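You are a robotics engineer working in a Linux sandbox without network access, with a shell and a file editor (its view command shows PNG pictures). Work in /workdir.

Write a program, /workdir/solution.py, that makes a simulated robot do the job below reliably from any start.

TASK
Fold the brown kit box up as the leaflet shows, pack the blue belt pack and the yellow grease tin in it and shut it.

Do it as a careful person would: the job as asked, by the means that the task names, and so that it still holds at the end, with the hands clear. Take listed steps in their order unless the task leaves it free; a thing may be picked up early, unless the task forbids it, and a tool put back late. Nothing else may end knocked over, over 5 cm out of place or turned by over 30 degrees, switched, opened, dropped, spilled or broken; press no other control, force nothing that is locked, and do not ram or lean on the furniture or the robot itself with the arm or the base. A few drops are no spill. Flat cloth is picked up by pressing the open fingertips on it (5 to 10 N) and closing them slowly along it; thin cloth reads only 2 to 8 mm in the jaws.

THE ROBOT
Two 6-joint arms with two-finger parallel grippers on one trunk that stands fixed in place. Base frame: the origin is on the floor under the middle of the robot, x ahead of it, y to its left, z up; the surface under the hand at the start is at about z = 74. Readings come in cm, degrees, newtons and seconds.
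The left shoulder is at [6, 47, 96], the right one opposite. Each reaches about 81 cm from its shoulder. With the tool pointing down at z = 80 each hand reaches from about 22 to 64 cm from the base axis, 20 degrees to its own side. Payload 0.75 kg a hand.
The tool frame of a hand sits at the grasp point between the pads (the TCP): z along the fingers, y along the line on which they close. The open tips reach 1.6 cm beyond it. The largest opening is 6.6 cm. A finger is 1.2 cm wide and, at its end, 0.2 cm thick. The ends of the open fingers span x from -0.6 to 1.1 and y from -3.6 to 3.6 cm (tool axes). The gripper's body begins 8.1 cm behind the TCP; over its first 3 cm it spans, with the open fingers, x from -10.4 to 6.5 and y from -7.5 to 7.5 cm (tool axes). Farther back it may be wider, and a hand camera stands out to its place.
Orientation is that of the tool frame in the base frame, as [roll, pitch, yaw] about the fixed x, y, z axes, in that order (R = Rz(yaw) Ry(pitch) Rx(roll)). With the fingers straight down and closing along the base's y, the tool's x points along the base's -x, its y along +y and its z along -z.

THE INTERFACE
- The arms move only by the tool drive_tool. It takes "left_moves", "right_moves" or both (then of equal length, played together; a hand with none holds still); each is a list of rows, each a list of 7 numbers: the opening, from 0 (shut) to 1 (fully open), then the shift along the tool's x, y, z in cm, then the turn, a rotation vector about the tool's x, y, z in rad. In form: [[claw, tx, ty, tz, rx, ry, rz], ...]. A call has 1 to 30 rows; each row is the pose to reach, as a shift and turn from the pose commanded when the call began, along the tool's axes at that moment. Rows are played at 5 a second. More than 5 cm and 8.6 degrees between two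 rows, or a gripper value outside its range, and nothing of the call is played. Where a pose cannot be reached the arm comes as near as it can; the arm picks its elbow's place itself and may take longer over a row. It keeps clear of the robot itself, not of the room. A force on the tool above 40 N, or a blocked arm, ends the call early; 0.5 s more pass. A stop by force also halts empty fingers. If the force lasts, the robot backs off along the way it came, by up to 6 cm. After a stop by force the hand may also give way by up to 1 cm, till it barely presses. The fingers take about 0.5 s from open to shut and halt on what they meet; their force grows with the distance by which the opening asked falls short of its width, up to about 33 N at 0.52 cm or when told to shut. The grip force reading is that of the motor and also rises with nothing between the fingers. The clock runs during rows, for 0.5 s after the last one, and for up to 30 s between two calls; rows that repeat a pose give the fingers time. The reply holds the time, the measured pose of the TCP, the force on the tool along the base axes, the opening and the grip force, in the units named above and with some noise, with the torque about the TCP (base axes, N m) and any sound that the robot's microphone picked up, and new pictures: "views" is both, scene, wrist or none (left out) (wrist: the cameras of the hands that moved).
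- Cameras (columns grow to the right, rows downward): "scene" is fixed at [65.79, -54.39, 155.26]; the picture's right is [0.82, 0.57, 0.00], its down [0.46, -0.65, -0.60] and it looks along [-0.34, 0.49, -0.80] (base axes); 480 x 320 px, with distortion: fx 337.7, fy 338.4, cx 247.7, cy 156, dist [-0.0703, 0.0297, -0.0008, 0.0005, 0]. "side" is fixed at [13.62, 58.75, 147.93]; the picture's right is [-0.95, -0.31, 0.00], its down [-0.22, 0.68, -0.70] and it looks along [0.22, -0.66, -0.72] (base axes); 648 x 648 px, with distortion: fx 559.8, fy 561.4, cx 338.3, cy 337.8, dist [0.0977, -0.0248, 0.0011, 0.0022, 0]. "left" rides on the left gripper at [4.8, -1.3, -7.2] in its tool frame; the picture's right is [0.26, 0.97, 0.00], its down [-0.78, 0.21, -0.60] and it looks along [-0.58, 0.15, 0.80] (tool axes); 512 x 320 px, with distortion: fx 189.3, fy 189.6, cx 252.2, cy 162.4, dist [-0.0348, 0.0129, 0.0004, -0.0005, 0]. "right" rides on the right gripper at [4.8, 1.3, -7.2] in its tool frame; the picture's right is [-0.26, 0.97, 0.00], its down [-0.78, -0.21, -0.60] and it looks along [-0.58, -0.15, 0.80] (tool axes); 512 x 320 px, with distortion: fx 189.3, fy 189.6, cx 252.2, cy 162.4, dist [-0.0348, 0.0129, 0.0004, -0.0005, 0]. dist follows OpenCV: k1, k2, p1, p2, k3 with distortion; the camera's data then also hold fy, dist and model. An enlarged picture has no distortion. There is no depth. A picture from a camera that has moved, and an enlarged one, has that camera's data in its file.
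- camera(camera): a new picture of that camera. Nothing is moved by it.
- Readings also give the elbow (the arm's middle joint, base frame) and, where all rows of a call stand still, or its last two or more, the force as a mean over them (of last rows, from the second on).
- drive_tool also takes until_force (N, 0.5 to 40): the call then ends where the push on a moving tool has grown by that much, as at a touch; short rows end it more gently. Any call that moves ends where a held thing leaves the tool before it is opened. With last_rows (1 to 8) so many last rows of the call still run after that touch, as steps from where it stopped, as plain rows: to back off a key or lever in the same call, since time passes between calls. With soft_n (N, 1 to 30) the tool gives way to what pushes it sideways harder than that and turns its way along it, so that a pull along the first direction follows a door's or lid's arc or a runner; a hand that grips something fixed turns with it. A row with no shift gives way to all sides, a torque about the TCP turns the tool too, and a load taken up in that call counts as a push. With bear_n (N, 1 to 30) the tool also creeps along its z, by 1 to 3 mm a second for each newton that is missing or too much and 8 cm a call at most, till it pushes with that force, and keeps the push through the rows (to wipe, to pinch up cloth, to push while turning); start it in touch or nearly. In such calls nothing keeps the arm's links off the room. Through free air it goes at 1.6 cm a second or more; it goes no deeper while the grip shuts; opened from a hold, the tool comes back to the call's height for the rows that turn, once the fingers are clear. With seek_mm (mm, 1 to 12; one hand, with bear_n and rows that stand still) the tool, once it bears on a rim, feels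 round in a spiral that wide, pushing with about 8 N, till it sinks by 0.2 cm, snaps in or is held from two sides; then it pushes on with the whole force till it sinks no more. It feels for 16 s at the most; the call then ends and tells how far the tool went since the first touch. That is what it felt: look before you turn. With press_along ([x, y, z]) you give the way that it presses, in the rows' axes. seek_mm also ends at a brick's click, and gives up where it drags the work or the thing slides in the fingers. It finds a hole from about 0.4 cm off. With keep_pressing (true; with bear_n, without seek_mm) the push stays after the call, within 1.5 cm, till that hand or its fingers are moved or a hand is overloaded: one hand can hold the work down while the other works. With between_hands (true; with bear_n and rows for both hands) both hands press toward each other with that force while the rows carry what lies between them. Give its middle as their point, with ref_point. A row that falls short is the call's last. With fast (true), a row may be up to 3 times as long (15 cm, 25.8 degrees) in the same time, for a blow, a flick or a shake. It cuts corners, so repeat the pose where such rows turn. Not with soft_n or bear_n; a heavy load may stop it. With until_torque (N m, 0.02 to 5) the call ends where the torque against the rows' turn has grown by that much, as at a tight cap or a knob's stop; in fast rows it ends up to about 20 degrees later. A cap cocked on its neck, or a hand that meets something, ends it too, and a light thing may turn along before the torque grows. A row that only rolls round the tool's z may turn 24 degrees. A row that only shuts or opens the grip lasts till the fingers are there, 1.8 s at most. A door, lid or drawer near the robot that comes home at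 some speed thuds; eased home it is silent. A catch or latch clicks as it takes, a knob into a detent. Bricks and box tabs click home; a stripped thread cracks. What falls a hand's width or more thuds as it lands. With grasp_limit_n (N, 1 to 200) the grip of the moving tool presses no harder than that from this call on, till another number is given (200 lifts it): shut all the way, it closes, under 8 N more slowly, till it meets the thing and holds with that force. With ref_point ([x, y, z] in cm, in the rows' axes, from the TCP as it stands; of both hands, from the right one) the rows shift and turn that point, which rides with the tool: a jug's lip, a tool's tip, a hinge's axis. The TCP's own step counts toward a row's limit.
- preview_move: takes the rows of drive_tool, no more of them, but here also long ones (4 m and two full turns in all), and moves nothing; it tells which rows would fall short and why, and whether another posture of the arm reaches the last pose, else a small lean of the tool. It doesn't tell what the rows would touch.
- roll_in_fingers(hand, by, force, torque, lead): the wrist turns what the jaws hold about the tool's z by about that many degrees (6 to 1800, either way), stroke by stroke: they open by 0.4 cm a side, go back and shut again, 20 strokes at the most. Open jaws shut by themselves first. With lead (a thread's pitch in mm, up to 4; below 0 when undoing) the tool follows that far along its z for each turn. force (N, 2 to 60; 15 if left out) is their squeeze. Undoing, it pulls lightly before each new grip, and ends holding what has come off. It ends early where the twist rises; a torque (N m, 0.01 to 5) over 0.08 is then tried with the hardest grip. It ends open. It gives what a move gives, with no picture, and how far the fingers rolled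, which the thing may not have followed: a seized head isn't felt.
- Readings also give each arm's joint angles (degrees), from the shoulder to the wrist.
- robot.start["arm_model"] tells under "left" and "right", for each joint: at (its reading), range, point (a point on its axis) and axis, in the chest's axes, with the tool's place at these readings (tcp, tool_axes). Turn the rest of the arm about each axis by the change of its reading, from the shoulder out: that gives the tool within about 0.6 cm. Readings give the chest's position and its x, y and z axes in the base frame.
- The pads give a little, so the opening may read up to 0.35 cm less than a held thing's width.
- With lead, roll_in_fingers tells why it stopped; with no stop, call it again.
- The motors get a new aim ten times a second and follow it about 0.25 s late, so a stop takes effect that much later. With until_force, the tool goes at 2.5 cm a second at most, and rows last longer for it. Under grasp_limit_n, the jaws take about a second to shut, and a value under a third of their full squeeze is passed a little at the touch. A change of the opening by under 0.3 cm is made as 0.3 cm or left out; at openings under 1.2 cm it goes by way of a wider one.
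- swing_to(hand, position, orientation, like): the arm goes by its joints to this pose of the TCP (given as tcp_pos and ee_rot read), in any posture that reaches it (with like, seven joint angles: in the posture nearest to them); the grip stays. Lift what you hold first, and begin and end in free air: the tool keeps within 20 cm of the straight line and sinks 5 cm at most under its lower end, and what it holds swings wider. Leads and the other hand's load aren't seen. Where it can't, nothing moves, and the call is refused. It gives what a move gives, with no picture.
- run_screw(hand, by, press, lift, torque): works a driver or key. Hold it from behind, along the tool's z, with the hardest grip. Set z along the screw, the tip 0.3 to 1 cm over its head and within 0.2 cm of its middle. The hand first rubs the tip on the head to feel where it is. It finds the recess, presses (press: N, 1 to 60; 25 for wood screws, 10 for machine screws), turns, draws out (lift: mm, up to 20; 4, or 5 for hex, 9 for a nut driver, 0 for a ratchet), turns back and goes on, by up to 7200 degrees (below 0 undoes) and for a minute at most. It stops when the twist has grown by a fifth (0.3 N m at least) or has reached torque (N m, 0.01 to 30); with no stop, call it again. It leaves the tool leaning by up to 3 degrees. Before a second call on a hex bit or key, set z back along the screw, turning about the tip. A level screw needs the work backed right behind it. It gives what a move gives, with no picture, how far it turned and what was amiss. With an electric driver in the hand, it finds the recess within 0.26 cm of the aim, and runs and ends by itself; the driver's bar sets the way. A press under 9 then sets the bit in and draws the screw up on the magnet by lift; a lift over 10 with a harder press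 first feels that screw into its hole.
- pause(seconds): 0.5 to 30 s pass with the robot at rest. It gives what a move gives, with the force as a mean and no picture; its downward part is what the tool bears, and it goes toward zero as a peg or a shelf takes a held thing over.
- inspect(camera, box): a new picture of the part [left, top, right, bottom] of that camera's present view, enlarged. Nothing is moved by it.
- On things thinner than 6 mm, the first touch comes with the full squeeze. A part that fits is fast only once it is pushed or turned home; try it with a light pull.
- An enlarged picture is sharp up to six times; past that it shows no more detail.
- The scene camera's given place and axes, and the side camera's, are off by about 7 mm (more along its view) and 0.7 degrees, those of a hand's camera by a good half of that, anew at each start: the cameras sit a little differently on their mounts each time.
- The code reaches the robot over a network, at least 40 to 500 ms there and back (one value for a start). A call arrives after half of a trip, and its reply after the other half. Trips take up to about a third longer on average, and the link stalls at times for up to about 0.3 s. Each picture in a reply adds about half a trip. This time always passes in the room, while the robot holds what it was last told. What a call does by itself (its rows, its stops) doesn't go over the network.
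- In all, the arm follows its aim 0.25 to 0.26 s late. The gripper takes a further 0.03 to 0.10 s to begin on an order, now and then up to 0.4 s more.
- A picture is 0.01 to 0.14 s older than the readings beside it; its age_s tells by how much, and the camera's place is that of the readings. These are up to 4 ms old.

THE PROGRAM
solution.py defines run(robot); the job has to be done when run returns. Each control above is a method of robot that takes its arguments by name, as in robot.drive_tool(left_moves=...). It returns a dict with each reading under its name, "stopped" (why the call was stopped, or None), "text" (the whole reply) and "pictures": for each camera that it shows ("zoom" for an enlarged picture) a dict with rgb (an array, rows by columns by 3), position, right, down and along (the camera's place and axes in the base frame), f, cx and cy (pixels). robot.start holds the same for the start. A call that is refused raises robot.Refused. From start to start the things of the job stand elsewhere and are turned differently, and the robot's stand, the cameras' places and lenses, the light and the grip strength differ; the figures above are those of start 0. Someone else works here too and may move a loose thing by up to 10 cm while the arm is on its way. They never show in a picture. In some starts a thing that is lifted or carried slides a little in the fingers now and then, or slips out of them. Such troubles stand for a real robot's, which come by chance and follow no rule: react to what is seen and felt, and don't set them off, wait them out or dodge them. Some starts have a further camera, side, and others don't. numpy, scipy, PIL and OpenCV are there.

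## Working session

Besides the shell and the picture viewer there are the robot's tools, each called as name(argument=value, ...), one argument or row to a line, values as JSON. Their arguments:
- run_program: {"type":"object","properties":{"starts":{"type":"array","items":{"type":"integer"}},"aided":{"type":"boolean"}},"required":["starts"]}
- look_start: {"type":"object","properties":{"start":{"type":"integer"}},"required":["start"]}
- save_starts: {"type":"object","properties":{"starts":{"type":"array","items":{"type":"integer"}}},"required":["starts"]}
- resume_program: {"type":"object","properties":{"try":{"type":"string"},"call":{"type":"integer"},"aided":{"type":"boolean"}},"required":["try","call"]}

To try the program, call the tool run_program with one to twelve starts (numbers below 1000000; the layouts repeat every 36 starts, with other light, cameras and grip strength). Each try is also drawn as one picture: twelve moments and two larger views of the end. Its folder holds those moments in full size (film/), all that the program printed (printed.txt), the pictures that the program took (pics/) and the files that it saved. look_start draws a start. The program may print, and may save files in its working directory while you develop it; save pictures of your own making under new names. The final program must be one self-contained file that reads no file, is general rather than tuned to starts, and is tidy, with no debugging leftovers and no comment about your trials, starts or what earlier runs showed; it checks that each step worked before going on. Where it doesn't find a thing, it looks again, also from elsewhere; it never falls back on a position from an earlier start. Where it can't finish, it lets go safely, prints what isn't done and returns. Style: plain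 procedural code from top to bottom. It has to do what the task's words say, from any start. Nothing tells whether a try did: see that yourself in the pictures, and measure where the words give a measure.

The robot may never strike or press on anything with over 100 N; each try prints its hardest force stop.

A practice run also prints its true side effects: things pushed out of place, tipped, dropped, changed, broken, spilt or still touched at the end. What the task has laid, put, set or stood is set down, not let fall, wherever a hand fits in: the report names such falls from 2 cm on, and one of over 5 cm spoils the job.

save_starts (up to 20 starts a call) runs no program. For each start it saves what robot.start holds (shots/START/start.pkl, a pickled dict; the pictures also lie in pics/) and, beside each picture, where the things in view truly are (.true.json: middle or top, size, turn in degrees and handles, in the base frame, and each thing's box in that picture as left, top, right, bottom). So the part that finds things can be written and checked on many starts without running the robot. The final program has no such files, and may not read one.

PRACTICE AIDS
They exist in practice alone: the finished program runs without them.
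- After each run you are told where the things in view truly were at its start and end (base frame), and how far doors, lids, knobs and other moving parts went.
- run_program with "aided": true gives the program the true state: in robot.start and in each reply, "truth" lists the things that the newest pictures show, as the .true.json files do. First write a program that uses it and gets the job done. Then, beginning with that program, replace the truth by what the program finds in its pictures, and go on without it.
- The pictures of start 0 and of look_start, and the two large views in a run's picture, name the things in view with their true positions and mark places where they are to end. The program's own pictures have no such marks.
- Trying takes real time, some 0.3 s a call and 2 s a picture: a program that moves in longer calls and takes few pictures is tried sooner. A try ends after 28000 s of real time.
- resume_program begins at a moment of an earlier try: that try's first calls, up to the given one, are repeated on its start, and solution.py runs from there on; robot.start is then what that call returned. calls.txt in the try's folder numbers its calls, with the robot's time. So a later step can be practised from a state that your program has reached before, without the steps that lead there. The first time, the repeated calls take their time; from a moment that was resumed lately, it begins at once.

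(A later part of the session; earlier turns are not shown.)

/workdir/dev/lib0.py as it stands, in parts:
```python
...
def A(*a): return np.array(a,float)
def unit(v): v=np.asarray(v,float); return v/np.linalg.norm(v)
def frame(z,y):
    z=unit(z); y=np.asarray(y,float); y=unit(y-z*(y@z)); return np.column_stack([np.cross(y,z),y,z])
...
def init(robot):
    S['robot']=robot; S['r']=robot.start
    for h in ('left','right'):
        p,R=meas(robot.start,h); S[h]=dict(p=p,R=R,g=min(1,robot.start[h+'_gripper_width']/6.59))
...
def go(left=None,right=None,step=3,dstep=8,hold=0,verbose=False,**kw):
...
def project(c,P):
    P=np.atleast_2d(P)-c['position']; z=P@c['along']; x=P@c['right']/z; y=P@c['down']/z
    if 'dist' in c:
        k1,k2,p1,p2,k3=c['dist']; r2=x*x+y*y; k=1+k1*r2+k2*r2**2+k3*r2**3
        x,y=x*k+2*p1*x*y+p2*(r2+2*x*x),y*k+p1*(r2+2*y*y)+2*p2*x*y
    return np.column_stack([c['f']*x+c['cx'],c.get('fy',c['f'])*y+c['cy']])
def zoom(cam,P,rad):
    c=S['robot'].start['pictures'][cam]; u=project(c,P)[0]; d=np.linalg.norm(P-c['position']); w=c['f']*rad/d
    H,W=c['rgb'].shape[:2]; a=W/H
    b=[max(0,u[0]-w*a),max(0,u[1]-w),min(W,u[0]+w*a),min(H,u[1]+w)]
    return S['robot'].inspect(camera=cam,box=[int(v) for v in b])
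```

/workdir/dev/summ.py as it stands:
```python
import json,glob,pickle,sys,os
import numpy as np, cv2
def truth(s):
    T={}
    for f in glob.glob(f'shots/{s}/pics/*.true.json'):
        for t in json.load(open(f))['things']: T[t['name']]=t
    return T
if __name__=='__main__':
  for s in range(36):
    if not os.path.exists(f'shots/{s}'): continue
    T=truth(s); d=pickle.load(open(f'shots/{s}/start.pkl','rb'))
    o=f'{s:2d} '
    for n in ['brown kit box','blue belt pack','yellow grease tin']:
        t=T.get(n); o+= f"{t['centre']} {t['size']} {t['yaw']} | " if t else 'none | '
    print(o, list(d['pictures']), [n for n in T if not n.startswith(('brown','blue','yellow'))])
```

run_program(
  starts=[3],
  aided=true,
)

```text
start 3: the program ran to its end; ended at 33 s after 19 calls; force stops 0; side effects: none; picture: runs/004_start3/film.png
truly, at the start (base frame, cm): brown kit box middle [39.1, 1.7, 74.1], turned 22.0 degrees; blue belt pack middle [39.9, -28.1, 75.0], turned -62.0 degrees; brown kit box inside top [39.0, 1.9, 74.3], turned 22.0 degrees; yellow grease tin middle [59.2, -22.9, 75.0], turned 170.0 degrees; brown kit box left back ear middle [24.3, 6.8, 74.1], turned to 0.0 degrees (shut 90.0, open 0.0); brown kit box back wall middle [35.2, 11.3, 74.1], turned to -0.0 degrees (shut 90.0, open 0.0); brown kit box left side middle [28.1, -2.7, 74.1], turned to 0.0 degrees (shut 90.0, open 0.0); brown kit box inner wall middle [45.2, -13.3, 74.1], turned to -0.0 degrees (shut 90.0, open 0.0); brown kit box left front ear middle [32.0, -12.2, 74.1], turned to -0.0 degrees (shut 90.0, open 0.0); brown kit box left lid wing middle [21.4, 16.6, 74.1], turned to 0.0 degrees (shut 90.0, open 0.0); brown kit box wall top middle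 [44.1, -10.6, 74.1], turned to -0.0 degrees (shut 90.0, open 0.0); brown kit box lid middle [31.5, 20.4, 74.1], turned to -0.0 degrees (shut 90.0, open 0.0); brown kit box front wall middle [43.0, -7.8, 74.1], turned to -0.0 degrees (shut 90.0, open 0.0); brown kit box right back ear middle [46.1, 15.7, 74.1], turned to 0.0 degrees (shut 90.0, open 0.0); brown kit box right side middle [50.0, 6.2, 74.1], turned to -0.0 degrees (shut 90.0, open 0.0); brown kit box right lid wing middle [41.3, 24.7, 74.1], turned to 0.0 degrees (shut 90.0, open 0.0)
truly, at the end (base frame, cm): brown kit box middle [39.1, 1.8, 74.1], turned 22.0 degrees; blue belt pack middle [39.9, -28.1, 75.0], turned -62.0 degrees; brown kit box inside top [39.1, 2.0, 74.3], turned 22.0 degrees; yellow grease tin middle [59.2, -22.9, 75.0], turned 170.0 degrees; brown kit box front wall middle [43.0, -7.8, 74.2], turned to 0.0 degrees (shut 90.0, open 0.0); brown kit box left side middle [28.2, -2.7, 74.2], turned to 0.0 degrees (shut 90.0, open 0.0); brown kit box back wall middle [35.2, 11.4, 74.1], turned to 0.0 degrees (shut 90.0, open 0.0); brown kit box wall top middle [44.1, -10.5, 74.2], turned to -0.0 degrees (shut 90.0, open 0.0); brown kit box left front ear middle [32.1, -12.2, 74.2], turned to 0.0 degrees (shut 90.0, open 0.0); brown kit box right side middle [50.1, 6.2, 74.2], turned to 0.0 degrees (shut 90.0, open 0.0); brown kit box left back ear middle [24.3, 6.8, 74.2], turned to 0.0 degrees (shut 90.0, open 0.0); brown kit box inner wall middle [45.2, -13.3, 74.2], turned to -0.0 degrees (shut 90.0, open 0.0); brown kit box right front ear middle [53.9, -3.3, 74.2], turned to 0.0 degrees (shut 90.0, open 0.0); brown kit box right back ear middle [46.2, 15.7, 74.2], turned to 0.0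 degrees (shut 90.0, open 0.0); brown kit box lid middle [31.5, 20.4, 74.1], turned to -0.0 degrees (shut 90.0, open 0.0); brown kit box left lid wing middle [21.5, 16.7, 74.1], turned to 0.0 degrees (shut 90.0, open 0.0)
truly, parts that move: brown kit box left back ear turns from 90 (shut) to 0 (open) degrees: 0 at the start, 0 to 0 on the way, 0 at the end; brown kit box back wall turns from 90 (shut) to 0 (open) degrees: -0 at the start, -0 to -0 on the way, 0 at the end; brown kit box left side turns from 90 (shut) to 0 (open) degrees: 0 at the start, 0 to 0 on the way, 0 at the end; brown kit box inner wall turns from 90 (shut) to 0 (open) degrees: -0 at the start, -0 to -0 on the way, -0 at the end; brown kit box left front ear turns from 90 (shut) to 0 (open) degrees: -0 at the start, -0 to -0 on the way, 0 at the end; brown kit box left lid wing turns from 90 (shut) to 0 (open) degrees: 0 at the start, 0 to 0 on the way, 0 at the end; brown kit box wall top turns from 90 (shut) to 0 (open) degrees: -0 at the start, -0 to -0 on the way, -0 at the end; brown kit box lid turns from 90 (shut) to 0 (open) degrees: -0 at the start, -0 to -0 on the way, -0 at the end
0.0], [0.0, 1.0, 0.0], [0.0, 0.0, 1.0]]
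d r cmd [38.02  0.08 76.2 ] err [0. 0. 0.] rot [-0.1 -0.1 -0. ] F [1.5, 1.7, 0.8] w 0.0
time: 30.5
left_tcp_pos: [29.78, 34.93, 99.95]
left_ee_rot: [-179.4, -0.2, -179.6]
left_force: [1.3, -0.2, 0.1]
left_mean force: [1.32, -0.95, 0.18]
left_ft_torque: [0.02, 0.03, 0.05]
left_gripper_width: 6.6
left_grip_force: 0.0
left_joint angles: [26.5, -16.2, 0.0, 118.8, 0.6, 77.3, 26.6]
left_elbow: [3.7, 48.21, 126.51]
right_tcp_pos: [38.11, 0.22, 76.2]
right_ee_rot: [180.0, 0.9, -179.3]
right_force: [-6.5, -9.7, 11.2]
right_mean force: [-3.39, -5.0, 7.16]
right_still pressing with: 8
right_ft_torque: [-0.17, 0.13, 0.06]
right_gripper_width: 0.0
right_grip_force: 25.6
right_joint angles: [56.0, 58.8, 0.0, 51.2, -0.7, 69.5, 55.5]
right_elbow: [22.11, -23.18, 106.39]
right joints allow a turn about the tool's z of: [120.0, -230.0]
chest position: [-0.01, -0.04, 96.0]
chest axes: [[1.0, 0.0, 0.0002], [0.0, 1.0, 0.0001], [-0.0002, -0.0001, 1.0]]
d r cmd [38.02  0.08 76.2 ] err [0.09 0.14 0.  ] rot [ 0.3 -0.4  0. ] F [-6.5, -9.7, 11.2] w 0.0
dict_keys(['stopped', 'text', 'time', 'left_tcp_pos', 'left_ee_rot', 'left_force', 'left_mean force', 'left_ft_torque', 'left_gripper_width', 'left_grip_force', 'left_joint angles', 'left_elbow', 'right_tcp_pos', 'right_ee_rot', 'right_force', 'right_mean force', 'right_still pressing with', 'right_ft_torque', 'right_gripper_width', 'right_grip_force', 'right_joint angles', 'right_elbow', "right joints allow a turn about the tool's z of", 'chest position', 'chest axes', 'truth', 'pictures'])
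16
time: 32.7
left_tcp_pos: [29.78, 34.93, 99.95]
left_ee_rot: [-179.4, -0.2, -179.6]
left_force: [0.3, -1.4, 0.1]
left_mean force: [0.88, -0.94, 0.22]
left_ft_torque: [0.04, 0.07, 0.06]
left_gripper_width: 6.6
left_grip_force: 0.1
left_joint angles: [26.5, -16.2, 0.0, 118.8, 0.6, 77.3, 26.6]
left_elbow: [3.61, 48.19, 126.5]
right_tcp_pos: [37.77, -0.31, 78.58]
right_ee_rot: [-178.4, -0.3, -179.4]
right_force: [-1.3, -1.3, -4.3]
right_mean force: [-0.59, -0.86, -3.38]
right_ft_torque: [0.06, -0.07, -0.02]
right_gripper_width: 0.0
right_grip_force: 25.7
right_joint angles: [56.0, 56.8, 0.0, 50.5, -0.6, 74.3, 55.5]
right_elbow: [21.91, -23.51, 107.4]
right joints allow a turn about the tool's z of: [120.0, -230.0]
chest position: [0.0, -0.03, 96.0]
chest axes: [[1.0, 0.0, 0.0], [0.0, 1.0, 0.0], [0.0, 0.0, 1.0]]
d r cmd [38.02  0.08 81.2 ] err [-0.25 -0.39 -2.62] rot [-1.3  0.8 -0.1] F [-1.3, -1.3, -4.3] w 0.0
```

```bash
cd /workdir; grep -v -E '^(left_|chest|right_ft|right_elbow)' runs/004_start3/printed.txt | cut -c1-900 | head -80; ls runs/004_start3/pics/*.png; python3 -c "
import cv2,numpy as np,glob
im=[cv2.imread(f) for f in sorted(glob.glob('runs/004_start3/pics/*zoom.png'))]
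cv2.imwrite('v/a.png',np.vstack([np.hstack(im[0::2]),np.hstack(im[1::2])]))"
```

```text
[ 79.36 -61.38 137.49] [-0.46  0.63 -0.63]
time: 3.1
right_tcp_pos: [37.98, -8.27, 91.82]
right_ee_rot: [-179.4, -0.3, -179.9]
right_force: [-5.9, -7.7, -1.2]
right_mean force: [-5.78, -7.2, -1.17]
right_gripper_width: 6.6
right_grip_force: 0.0
right_joint angles: [50.5, 32.4, 0.0, 69.8, -0.1, 78.5, 50.3]
left joints allow a turn about the tool's z of: [200.0, -150.0]
right joints allow a turn about the tool's z of: [120.0, -220.0]
a l cmd [ 30.  35. 100.] err [-0.12 -0.22  0.03] rot [-0.6  0.1  0.3] F [3.4, -2.6, 1.9] w 6.6
a r cmd [38. -8. 92.] err [-0.02 -0.27 -0.18] rot [-0.6  0.3  0.1] F [-5.9, -7.7, -1.2] w 6.6
b r cmd [38. -8. 92.] err [ 0.16 -0.27 -0.04] rot [-0.7  0.2 -0.1] F [-5.5, -9.8, -0.2] w 6.6
[38.16, -8.27, 91.96] [-179.3, 34.4, 128.1] [62.0, 42.4, 0.0, 58.5, -30.8, 94.5, 115.8]
b r cmd [38. -8. 92.] err [ 0.21 -0.23  0.  ] rot [-0.7 -0.2 -0.2] F [-3.4, -8.2, -0.6] w 0.0
[38.21, -8.23, 92.0] [-179.7, 34.6, 127.7] [62.1, 42.5, 0.0, 58.4, -31.1, 94.5, 116.2]
b r cmd [38. -8. 92.] err [ 0.16 -0.17 -0.09] rot [-0.6 -0.2 -0.4] F [-5.0, -9.0, -0.3] w 0.0
[38.16, -8.17, 91.91] [-145.4, -0.2, -142.6] [62.1, 42.7, 0.0, 58.2, -31.0, 94.6, 26.4]
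{'stopped': None, 'text': 'right hand would fall short: row 2 (row 2: joint 2 at its end (1 is at the shoulder); short by 41.5 cm and 0.0 degrees; no clear posture reaches the last pose from here)', 'right hand would fall short': 'row 2 (row 2: joint 2 at its end (1 is at the shoulder); short by 41.5 cm and 0.0 degrees; no clear posture reaches the last pose from here)', 'truth': [{'name': 'brown kit box', 'centre': [39.1, 1.7, 74.1], 'size': [18.3, 15.3, 0.3], 'yaw': 22.0, 'tilt': 0, 'foot_top_z': [74.0, 74.3]}, {'name': 'blue belt pack', 'centre': [39.9, -28.1, 75.0], 'size': [10.0, 4.8, 2.0], 'yaw': -62.0, 'tilt': 0, 'foot_top_z': [74.0, 76.0]}, {'name': 'brown kit box inside', 'top': [39.0, 1.9, 74.3], 'size': [15.6, 11.6], 'yaw': 22.0}, {'name': 'yellow grease tin', 'centre': [59.2, -22.9, 75.0], 'size': [4.7, 4.7, 2.0], 'yaw': 170.0, 'tilt': 0, 'foot_top_z': [74.0, 76.0]}, {'name':
c r cmd [38.  0. 90.] err [ 0.08  0.14 -0.03] rot [-0.4 -0.5  0.6] F [1.6, 1.6, 1.7] w 0.0
time: 26.4
right_tcp_pos: [38.02, 0.08, 76.2]
right_ee_rot: [-179.7, 0.5, -179.3]
right_force: [1.2, 2.1, 1.2]
right_gripper_width: 0.0
right_grip_force: 25.9
right_joint angles: [56.0, 58.8, 0.0, 51.2, -0.6, 70.0, 55.5]
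right joints allow a turn about the tool's z of: [120.0, -230.0]
stopped in row 22 (right hand): the force on the tool changed by as much as was asked; the commanded pose now lies on the row's line, as far along as the tool got
STOP stopped in row 22 (right hand): the force on the tool changed by as much as was asked; the commanded pose now lies on the row's line, as far along as the tool got
d r cmd [38.02  0.08 76.2 ] err [0. 0. 0.] rot [0. 0. 0.] F [1.2, 2.1, 1.2] w 0.0
time: 28.4
right_tcp_pos: [38.02, 0.08, 76.2]
right_ee_rot: [-179.6, 0.6, -179.3]
right_force: [1.5, 1.7, 0.8]
right_mean force: [1.2, 1.25, 1.13]
right_gripper_width: 0.0
right_grip_force: 24.9
right_joint angles: [56.0, 58.8, 0.0, 51.2, -0.7, 70.0, 55.5]
right joints allow a turn about the tool's z of: [120.0, -230.0]
d r cmd [38.02  0.08 76.2 ] err [0. 0. 0.] rot [-0.1 -0.1 -0. ] F [1.5, 1.7, 0.8] w 0.0
time: 30.5
right_tcp_pos: [38.11, 0.22, 76.2]
right_ee_rot: [180.0, 0.9, -179.3]
right_force: [-6.5, -9.7, 11.2]
right_mean force: [-3.39, -5.0, 7.16]
right_still pressing with: 8
right_gripper_width: 0.0
right_grip_force: 25.6
right_joint angles: [56.0, 58.8, 0.0, 51.2, -0.7, 69.5, 55.5]
right joints allow a turn about the tool's z of: [120.0, -230.0]
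d r cmd [38.02  0.08 76.2 ] err [0.09 0.14 0.  ] rot [ 0.3 -0.4  0. ] F [-6.5, -9.7, 11.2] w 0.0
dict_keys(['stopped', 'text', 'time', 'left_tcp_pos', 'left_ee_rot', 'left_force', 'left_mean force', 'left_ft_torque', 'left_gripper_width', 'left_grip_force', 'left_joint angles', 'left_elbow', 'right_tcp_pos', 'right_ee_rot', 'right_force', 'right_mean force', 'right_still pressing with', 'right_ft_torque', 'right_gripper_width', 'right_grip_force', 'right_joint angles', 'right_elbow', "right joints allow a turn about the tool's z of", 'chest position', 'chest axes', 'truth', 'pictures'])
16
time: 32.7
right_tcp_pos: [37.77, -0.31, 78.58]
right_ee_rot: [-178.4, -0.3, -179.4]
right_force: [-1.3, -1.3, -4.3]
right_mean force: [-0.59, -0.86, -3.38]
right_gripper_width: 0.0
right_grip_force: 25.7
right_joint angles: [56.0, 56.8, 0.0, 50.5, -0.6, 74.3, 55.5]
right joints allow a turn about the tool's z of: [120.0, -230.0]
d r cmd [38.02  0.08 81.2 ] err [-0.25 -0.39 -2.62] rot [-1.3  0.8 -0.1] F [-1.3, -1.3, -4.3] w 0.0
runs/004_start3/pics/000_left.png
runs/004_start3/pics/000_right.png
runs/004_start3/pics/000_scene.png
runs/004_start3/pics/000_side.png
runs/004_start3/pics/004_zoom.png
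runs/004_start3/pics/005_zoom.png
runs/004_start3/pics/006_right.png
runs/004_start3/pics/008_zoom.png
runs/004_start3/pics/009_zoom.png
runs/004_start3/pics/010_right.png
runs/004_start3/pics/013_zoom.png
runs/004_start3/pics/014_zoom.png
runs/004_start3/pics/015_right.png
```

View /workdir/v/a.png

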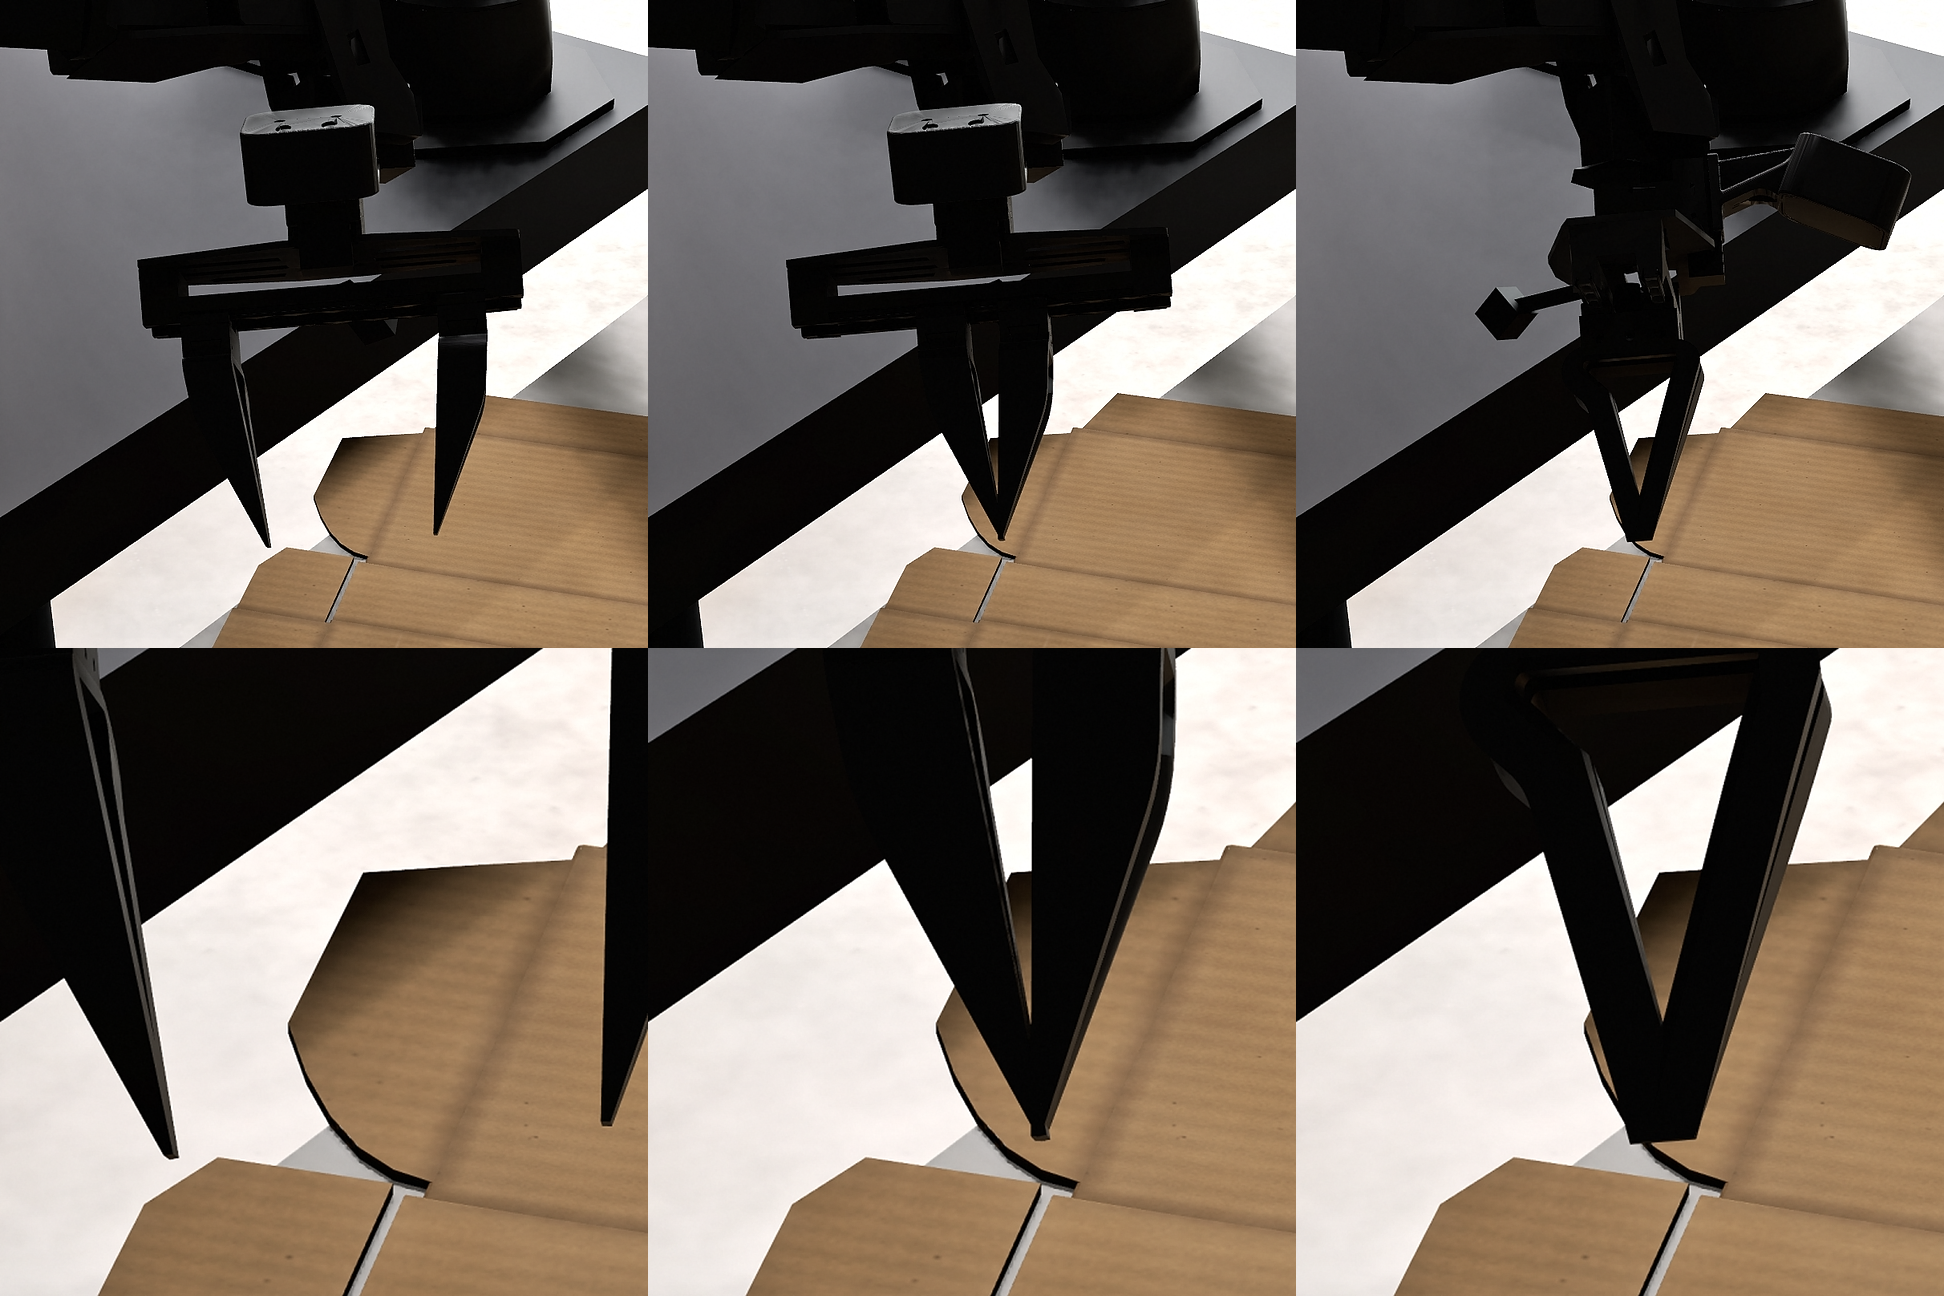

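```bash
cd /workdir; cat > dev/ortho.py <<'E'
import sys,pickle; sys.path.insert(0,'dev')
from lib0 import *
from summ import truth
def ortho(c,z,x0=0,x1=95,y0=-60,y1=60,k=3):
    X,Y=np.meshgrid(np.arange(x1,x0,-1/k),np.arange(y1,y0,-1/k),indexing='ij')
    P=np.stack([X,Y,np.full_like(X,z)],-1).reshape(-1,3)
    d=(P-c['position']); ok=(d@c['along'])/np.linalg.norm(d,axis=1)>0.45
    u=project(c,P); u[~ok]=-10; u=u.reshape(*X.shape,2).astype(np.float32)
    return cv2.remap(c['rgb'],u[...,0],u[...,1],cv2.INTER_LINEAR)
if __name__=='__main__':
    ims=[]
    for s in range(36):
        d=pickle.load(open(f'shots/{s}/start.pkl','rb'))
        a=ortho(d['pictures']['scene'],74.2,k=2.6); b=ortho(d['pictures']['side'],74.2,k=2.6)
        m=(cv2.blur(a.sum(2).astype(np.float32),(5,5))>cv2.blur(b.sum(2).astype(np.float32),(5,5)))[...,None]
        im=np.where(m,a,b)[...,::-1].copy()
        for x in (20,40,60): cv2.line(im,(0,int((95-x)*2.6)),(999,int((95-x)*2.6)),(0,255,0),1)
        cv2.line(im,(156,0),(156,999),(0,255,0),1)
        cv2.putText(im,str(s),(5,20),0,0.7,(0,0,255),2); ims.append(im)
        T=truth(s)
        for n in ('leaflet','calculator'):
            if n in T: print(s,T[n])
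    cv2.imwrite('v/a.png',np.vstack([np.hstack(ims[i:i+6]) for i in range(0,36,6)]))
E
python3 dev/ortho.py
```

```text
2 {'name': 'calculator', 'centre': [70.1, -36.5, 75.0], 'size': [10.0, 14.5, 2.0], 'yaw': -81.0, 'tilt': 0, 'foot_top_z': [74.0, 76.0], 'box': [72, 176, 110, 201]}
11 {'name': 'leaflet', 'centre': [57.1, 42.6, 87.3], 'size': [42.0, 19.3, 26.5], 'yaw': -44.0, 'tilt': 0, 'foot_top_z': [74.0, 100.5], 'box': [185, 63, 507, 313]}
17 {'name': 'calculator', 'centre': [70.1, -36.5, 75.0], 'size': [10.0, 14.5, 2.0], 'yaw': -81.0, 'tilt': 0, 'foot_top_z': [74.0, 76.0], 'box': [-11, 176, 39, 204]}
18 {'name': 'leaflet', 'centre': [54.0, 32.9, 87.3], 'size': [42.0, 19.3, 26.5], 'yaw': -45.0, 'tilt': 0, 'foot_top_z': [74.0, 100.5], 'box': [171, 87, 447, 326]}
19 {'name': 'leaflet', 'centre': [65.6, 1.4, 87.3], 'size': [42.0, 19.3, 26.5], 'yaw': -99.0, 'tilt': 0, 'foot_top_z': [74.0, 100.5], 'box': [41, 102, 290, 327]}
```

View /workdir/v/a.png

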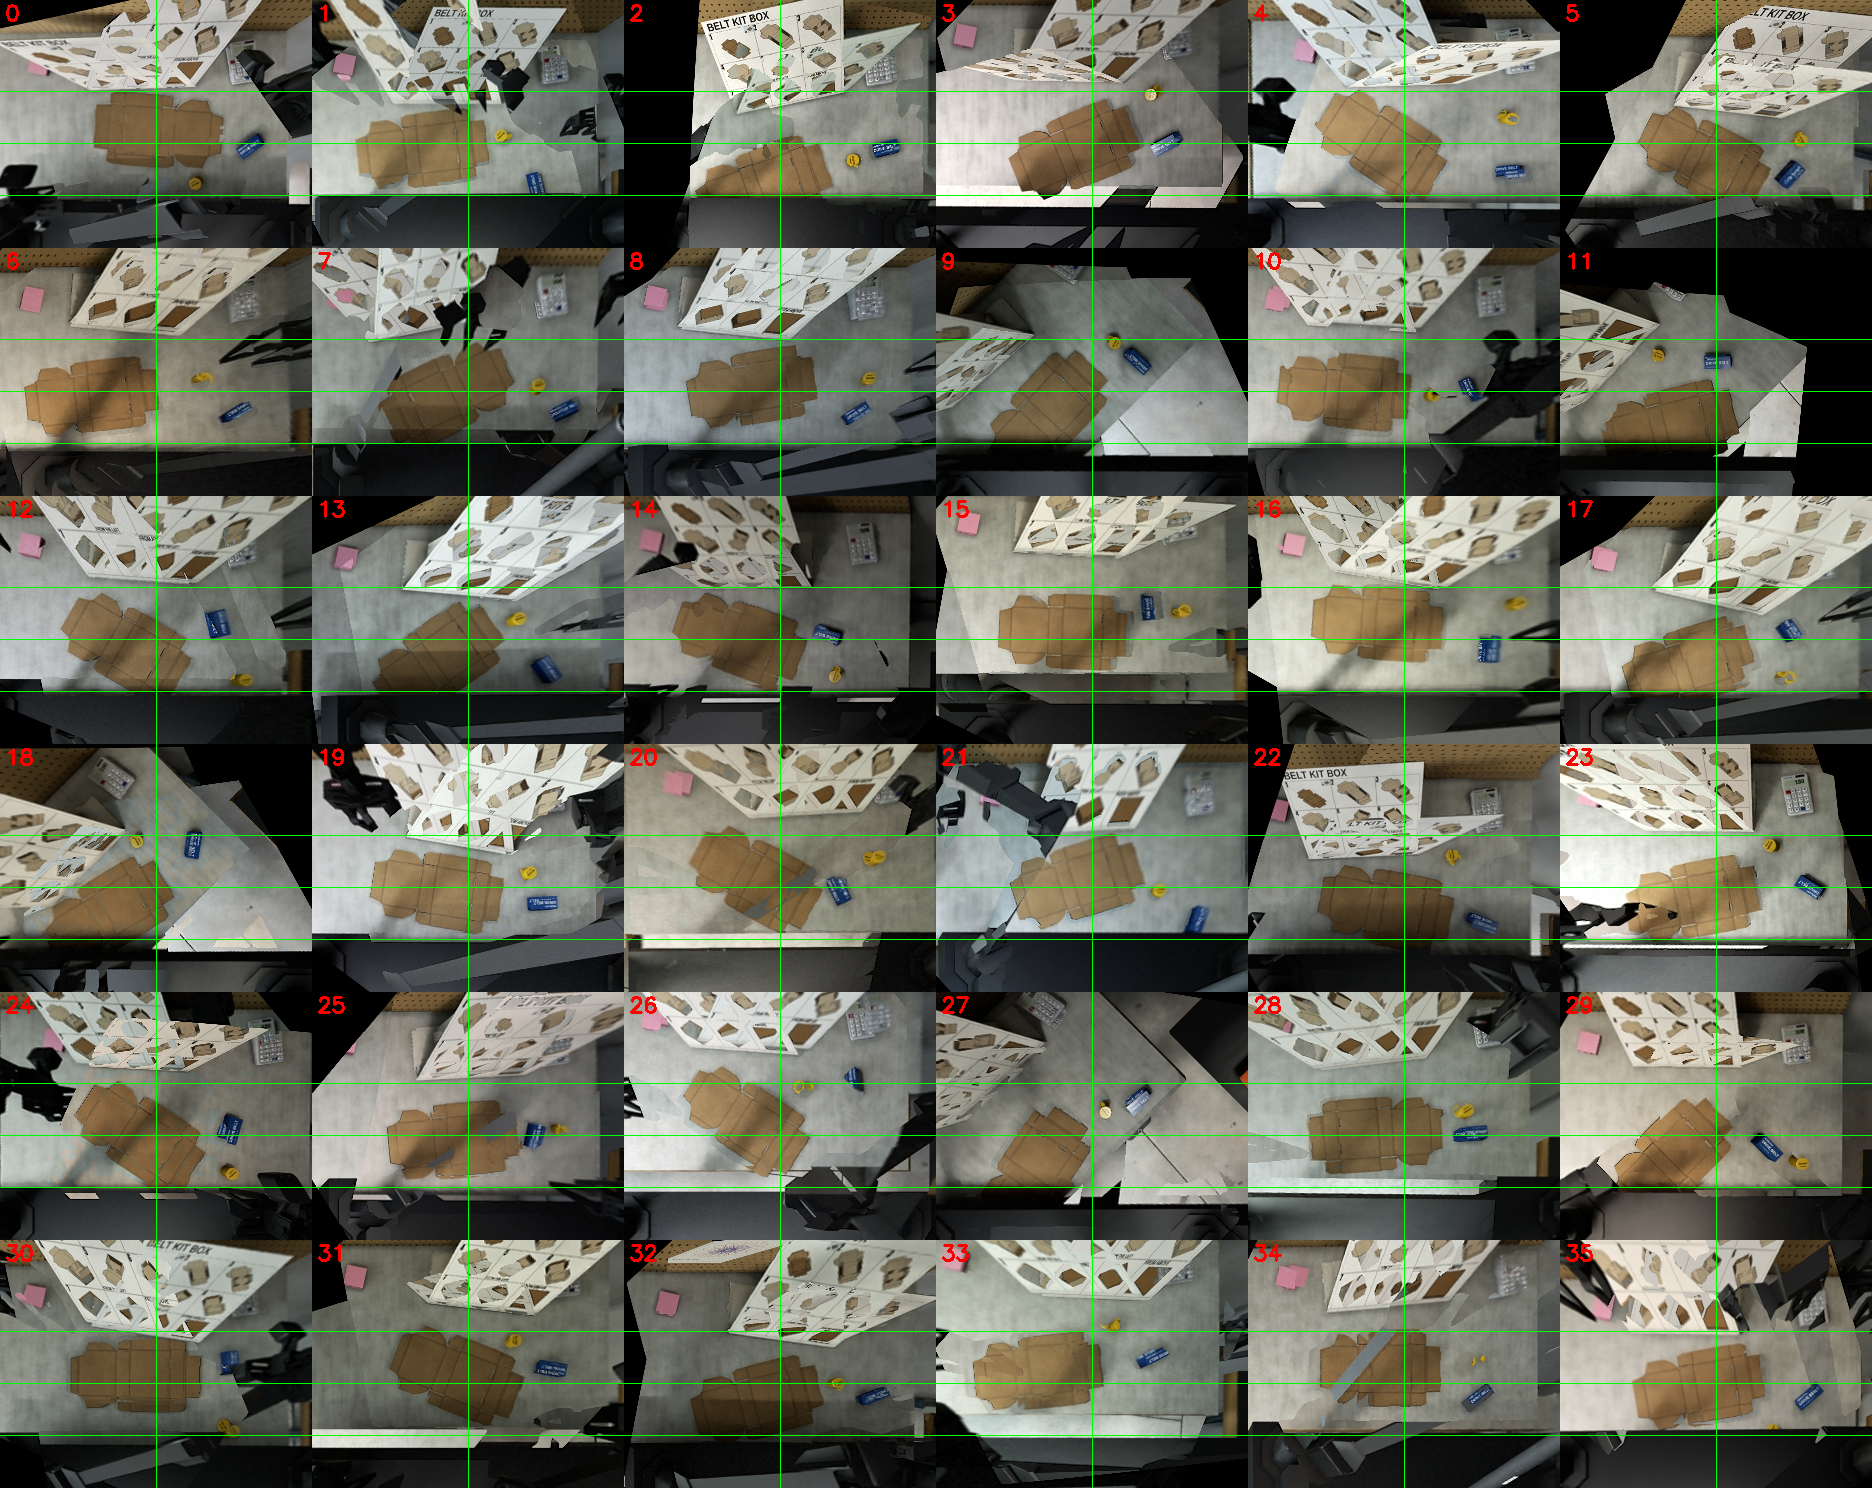

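```bash
cd /workdir; cat > dev/geo.py <<'E'
import sys; sys.path.insert(0,'dev')
from lib0 import *
from summ import truth
from collections import defaultdict
D=defaultdict(list)
for s in range(36):
    T=truth(s); b=T['brown kit box']; c=A(*b['centre'][:2])
    P=[A(*t['centre'][:2]) for n,t in T.items() if n in('brown kit box lid','brown kit box inner wall')]
    v=A(*T['brown kit box lid']['centre'][:2])-A(*T['brown kit box inner wall']['centre'][:2]) if len(P)==2 else None
    if v is None: continue
    Y=unit(v); X=A(Y[1],-Y[0]); M=np.array([X,Y])
    for n,t in T.items():
        if 'pivot' in t:
            D[n].append(np.r_[M@(A(*t['centre'][:2])-c),M@(A(*t['pivot'][:2])-c),M@A(*t['axis'][:2]), M@(A(*t['handles'][0][:2])-c) if 'handles' in t else [0,0]])
for n,v in D.items(): print(n[14:].ljust(18),len(v),np.mean(v,0))
E
python3 dev/geo.py
cat > dev/e2.py <<'E'
def run(robot):
    init(robot)
    D=frame([0,0,-1],[0,1,0])
    go(left=[(A(30,45,105),D,1)],right=[(A(30,-40,105),D,1)])
    T={t['name']:t for t in robot.start['truth']}
    b=A(*T['brown kit box']['centre']); a=np.radians(T['brown kit box']['yaw']); Y=A(-np.sin(a),np.cos(a),0)
    for cam in ('scene','side'):
        zoom(cam,b+Y*6,26)
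        zoom(cam,b-Y*8,16)
        zoom(cam,b+Y*19,16)
E
cat dev/lib0.py dev/e2.py > solution.py
```

```text
right side         32 [11.83 -0.01  9.15 -0.01 -0.   -1.    0.    0.  ]
right front ear    28 [ 11.8  -10.26  11.87  -7.33  -1.     0.    11.38 -12.53]
right back ear     32 [11.81 10.24 11.88  7.32  1.   -0.   11.38 12.51]
front wall         32 [  0.   -10.34   0.    -7.67  -1.     0.     0.     0.  ]
wall top           31 [  0.   -13.32   0.   -12.96  -1.     0.     0.     0.  ]
back wall          32 [ 0.01 10.32  0.    7.64  1.   -0.    0.    0.  ]
inner wall         32 [  0.01 -16.26  -0.   -13.64  -1.     0.     0.01 -18.07]
lid flap           2 [-0.   29.44 -0.02 27.23  1.    0.   -0.01 30.94]
left side          32 [-11.82  -0.01  -9.16  -0.02   0.     1.     0.     0.  ]
right lid wing     12 [10.72 20.46  8.7  20.14 -0.   -1.   12.42 21.72]
left front ear     30 [-11.8  -10.26 -11.87  -7.32  -1.     0.   -10.74 -12.53]
lid                32 [ 0.01 20.12  0.01 12.96  1.   -0.    0.    0.  ]
left back ear      29 [-11.8   10.25 -11.88   7.31   1.    -0.   -10.74  12.51]
left lid wing      25 [-10.71  20.45  -8.68  20.13  -0.     1.   -12.4   21.7 ]
```

run_program(
  starts=[4],
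  aided=true,
)

```text
start 4: the program ran to its end; ended at 5 s after 7 calls; force stops 0; side effects: none; picture: runs/005_start4/film.png
truly, at the start (base frame, cm): brown kit box middle [36.3, 4.1, 74.1], turned -33.0 degrees; blue belt pack middle [29.4, -39.8, 75.0], turned -84.0 degrees; brown kit box inside top [36.4, 4.2, 74.3], turned -33.0 degrees; yellow grease tin middle [50.6, -37.5, 75.0], turned -98.0 degrees; brown kit box front wall middle [30.7, -4.6, 74.1], turned to -0.0 degrees (shut 90.0, open 0.0); brown kit box wall top middle [29.1, -7.1, 74.1], turned to -0.0 degrees (shut 90.0, open 0.0); brown kit box left front ear middle [20.8, 1.8, 74.1], turned to -0.0 degrees (shut 90.0, open 0.0); brown kit box left side middle [26.3, 10.5, 74.1], turned to -0.0 degrees (shut 90.0, open 0.0); brown kit box inner wall middle [27.5, -9.6, 74.1], turned to -0.0 degrees (shut 90.0, open 0.0); brown kit box right front ear middle [40.7, -10.9, 74.1], turned to -0.0 degrees (shut 90.0, open 0.0); brown kit box right side middle [46.2, -2.3, 74.1], turned to -0.0 degrees (shut 90.0, open 0.0); brown kit box back wall middle [41.9, 12.8, 74.1], turned to -0.0 degrees (shut 90.0, open 0.0); brown kit box left back ear middle [31.9, 19.1, 74.1], turned to 0.0 degrees (shut 90.0, open 0.0); brown kit box right back ear middle [51.8, 6.4, 74.1], turned to 0.0 degrees (shut 90.0, open 0.0); brown kit box lid middle [47.1, 21.0, 74.1], turned to 0.0 degrees (shut 90.0, open 0.0); brown kit box left lid wing middle [38.3, 27.1, 74.1], turned to 0.0 degrees (shut 90.0, open 0.0)
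truly, at the end (base frame, cm): brown kit box middle [36.3, 4.1, 74.1], turned -33.0 degrees; blue belt pack middle [29.4, -39.8, 75.0], turned -84.0 degrees; brown kit box inside top [36.4, 4.2, 74.3], turned -33.0 degrees; yellow grease tin middle [50.6, -37.5, 75.0], turned -98.0 degrees; brown kit box left lid wing middle [38.3, 27.1, 74.1], turned to 0.0 degrees (shut 90.0, open 0.0); brown kit box left back ear middle [31.9, 19.1, 74.1], turned to 0.0 degrees (shut 90.0, open 0.0); brown kit box lid flap middle [52.2, 28.9, 74.1], turned to 0.0 degrees (shut 90.0, open 0.0); brown kit box lid middle [47.1, 21.0, 74.1], turned to 0.0 degrees (shut 90.0, open 0.0); brown kit box inner wall middle [27.5, -9.6, 74.1], turned to -0.0 degrees (shut 90.0, open 0.0); brown kit box right front ear middle [40.7, -10.9, 74.1], turned to -0.0 degrees (shut 90.0, open 0.0); brown kit box wall top middle [29.1, -7.1, 74.1], turned to -0.0 degrees (shut 90.0, open 0.0)
truly, parts that move: brown kit box front wall turns from 90 (shut) to 0 (open) degrees: -0 at the start, -0 to -0 on the way, -0 at the end; brown kit box wall top turns from 90 (shut) to 0 (open) degrees: -0 at the start, -0 to -0 on the way, -0 at the end; brown kit box left front ear turns from 90 (shut) to 0 (open) degrees: -0 at the start, -0 to -0 on the way, -0 at the end; brown kit box left side turns from 90 (shut) to 0 (open) degrees: -0 at the start, -0 to -0 on the way, -0 at the end; brown kit box inner wall turns from 90 (shut) to 0 (open) degrees: -0 at the start, -0 to -0 on the way, -0 at the end; brown kit box right front ear turns from 90 (shut) to 0 (open) degrees: -0 at the start, -0 to -0 on the way, -0 at the end; brown kit box right side turns from 90 (shut) to 0 (open) degrees: -0 at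 the start, -0 to -0 on the way, -0 at the end; brown kit box back wall turns from 90 (shut) to 0 (open) degrees: -0 at the start, -0 to -0 on the way, -0 at the end
```

```bash
cd /workdir; cat > dev/util.py <<'E'
import json,glob,cv2,numpy as np
def loadcam(f):
    c=json.load(open(f.replace('.png','.json')))
    for k in ('position','right','down','along','dist'):
        if k in c: c[k]=np.array(c[k],float)
    c['rgb']=cv2.imread(f)[...,::-1].copy(); return c
E
cat > dev/t1.py <<'E'
import sys; sys.path.insert(0,'dev')
from lib0 import *
from util import *
fs=sorted(glob.glob('runs/005_start4/pics/*zoom.png'))
b=A(36.3,4.1,74.3); a=np.radians(-32.8); Y=A(-np.sin(a),np.cos(a),0); X=A(Y[1],-Y[0],0)
k=32
def o(c):
    U,V=np.meshgrid(np.arange(-22,35,1/k),np.arange(-17,17,1/k))
    P=b+U[...,None]*Y+V[...,None]*X
    u=project(c,P.reshape(-1,3)).reshape(*U.shape,2).astype(np.float32)
    return cv2.remap(c['rgb'],u[...,0],u[...,1],cv2.INTER_CUBIC)
ims=[o(loadcam(f)) for f in fs]
im=ims[0].copy()
for i in (1,2):
    m=cv2.erode((ims[i].sum(2)>0).astype(np.uint8),np.ones((9,9)))>0; im[m]=ims[i][m]
im=np.ascontiguousarray(im[...,::-1])
for y in range(-20,35,5): cv2.line(im,((y+22)*k,0),((y+22)*k,20),(0,0,255)); cv2.putText(im,str(y),((y+22)*k,35),0,.6,(0,0,255))
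for x in range(-15,17,5): cv2.line(im,(0,(x+17)*k),(20,(x+17)*k),(0,0,255)); cv2.putText(im,str(x),(22,(x+17)*k),0,.6,(0,0,255))
cv2.imwrite('v/a.png',im)
E
python3 dev/t1.py
```

```text
(no output)
```

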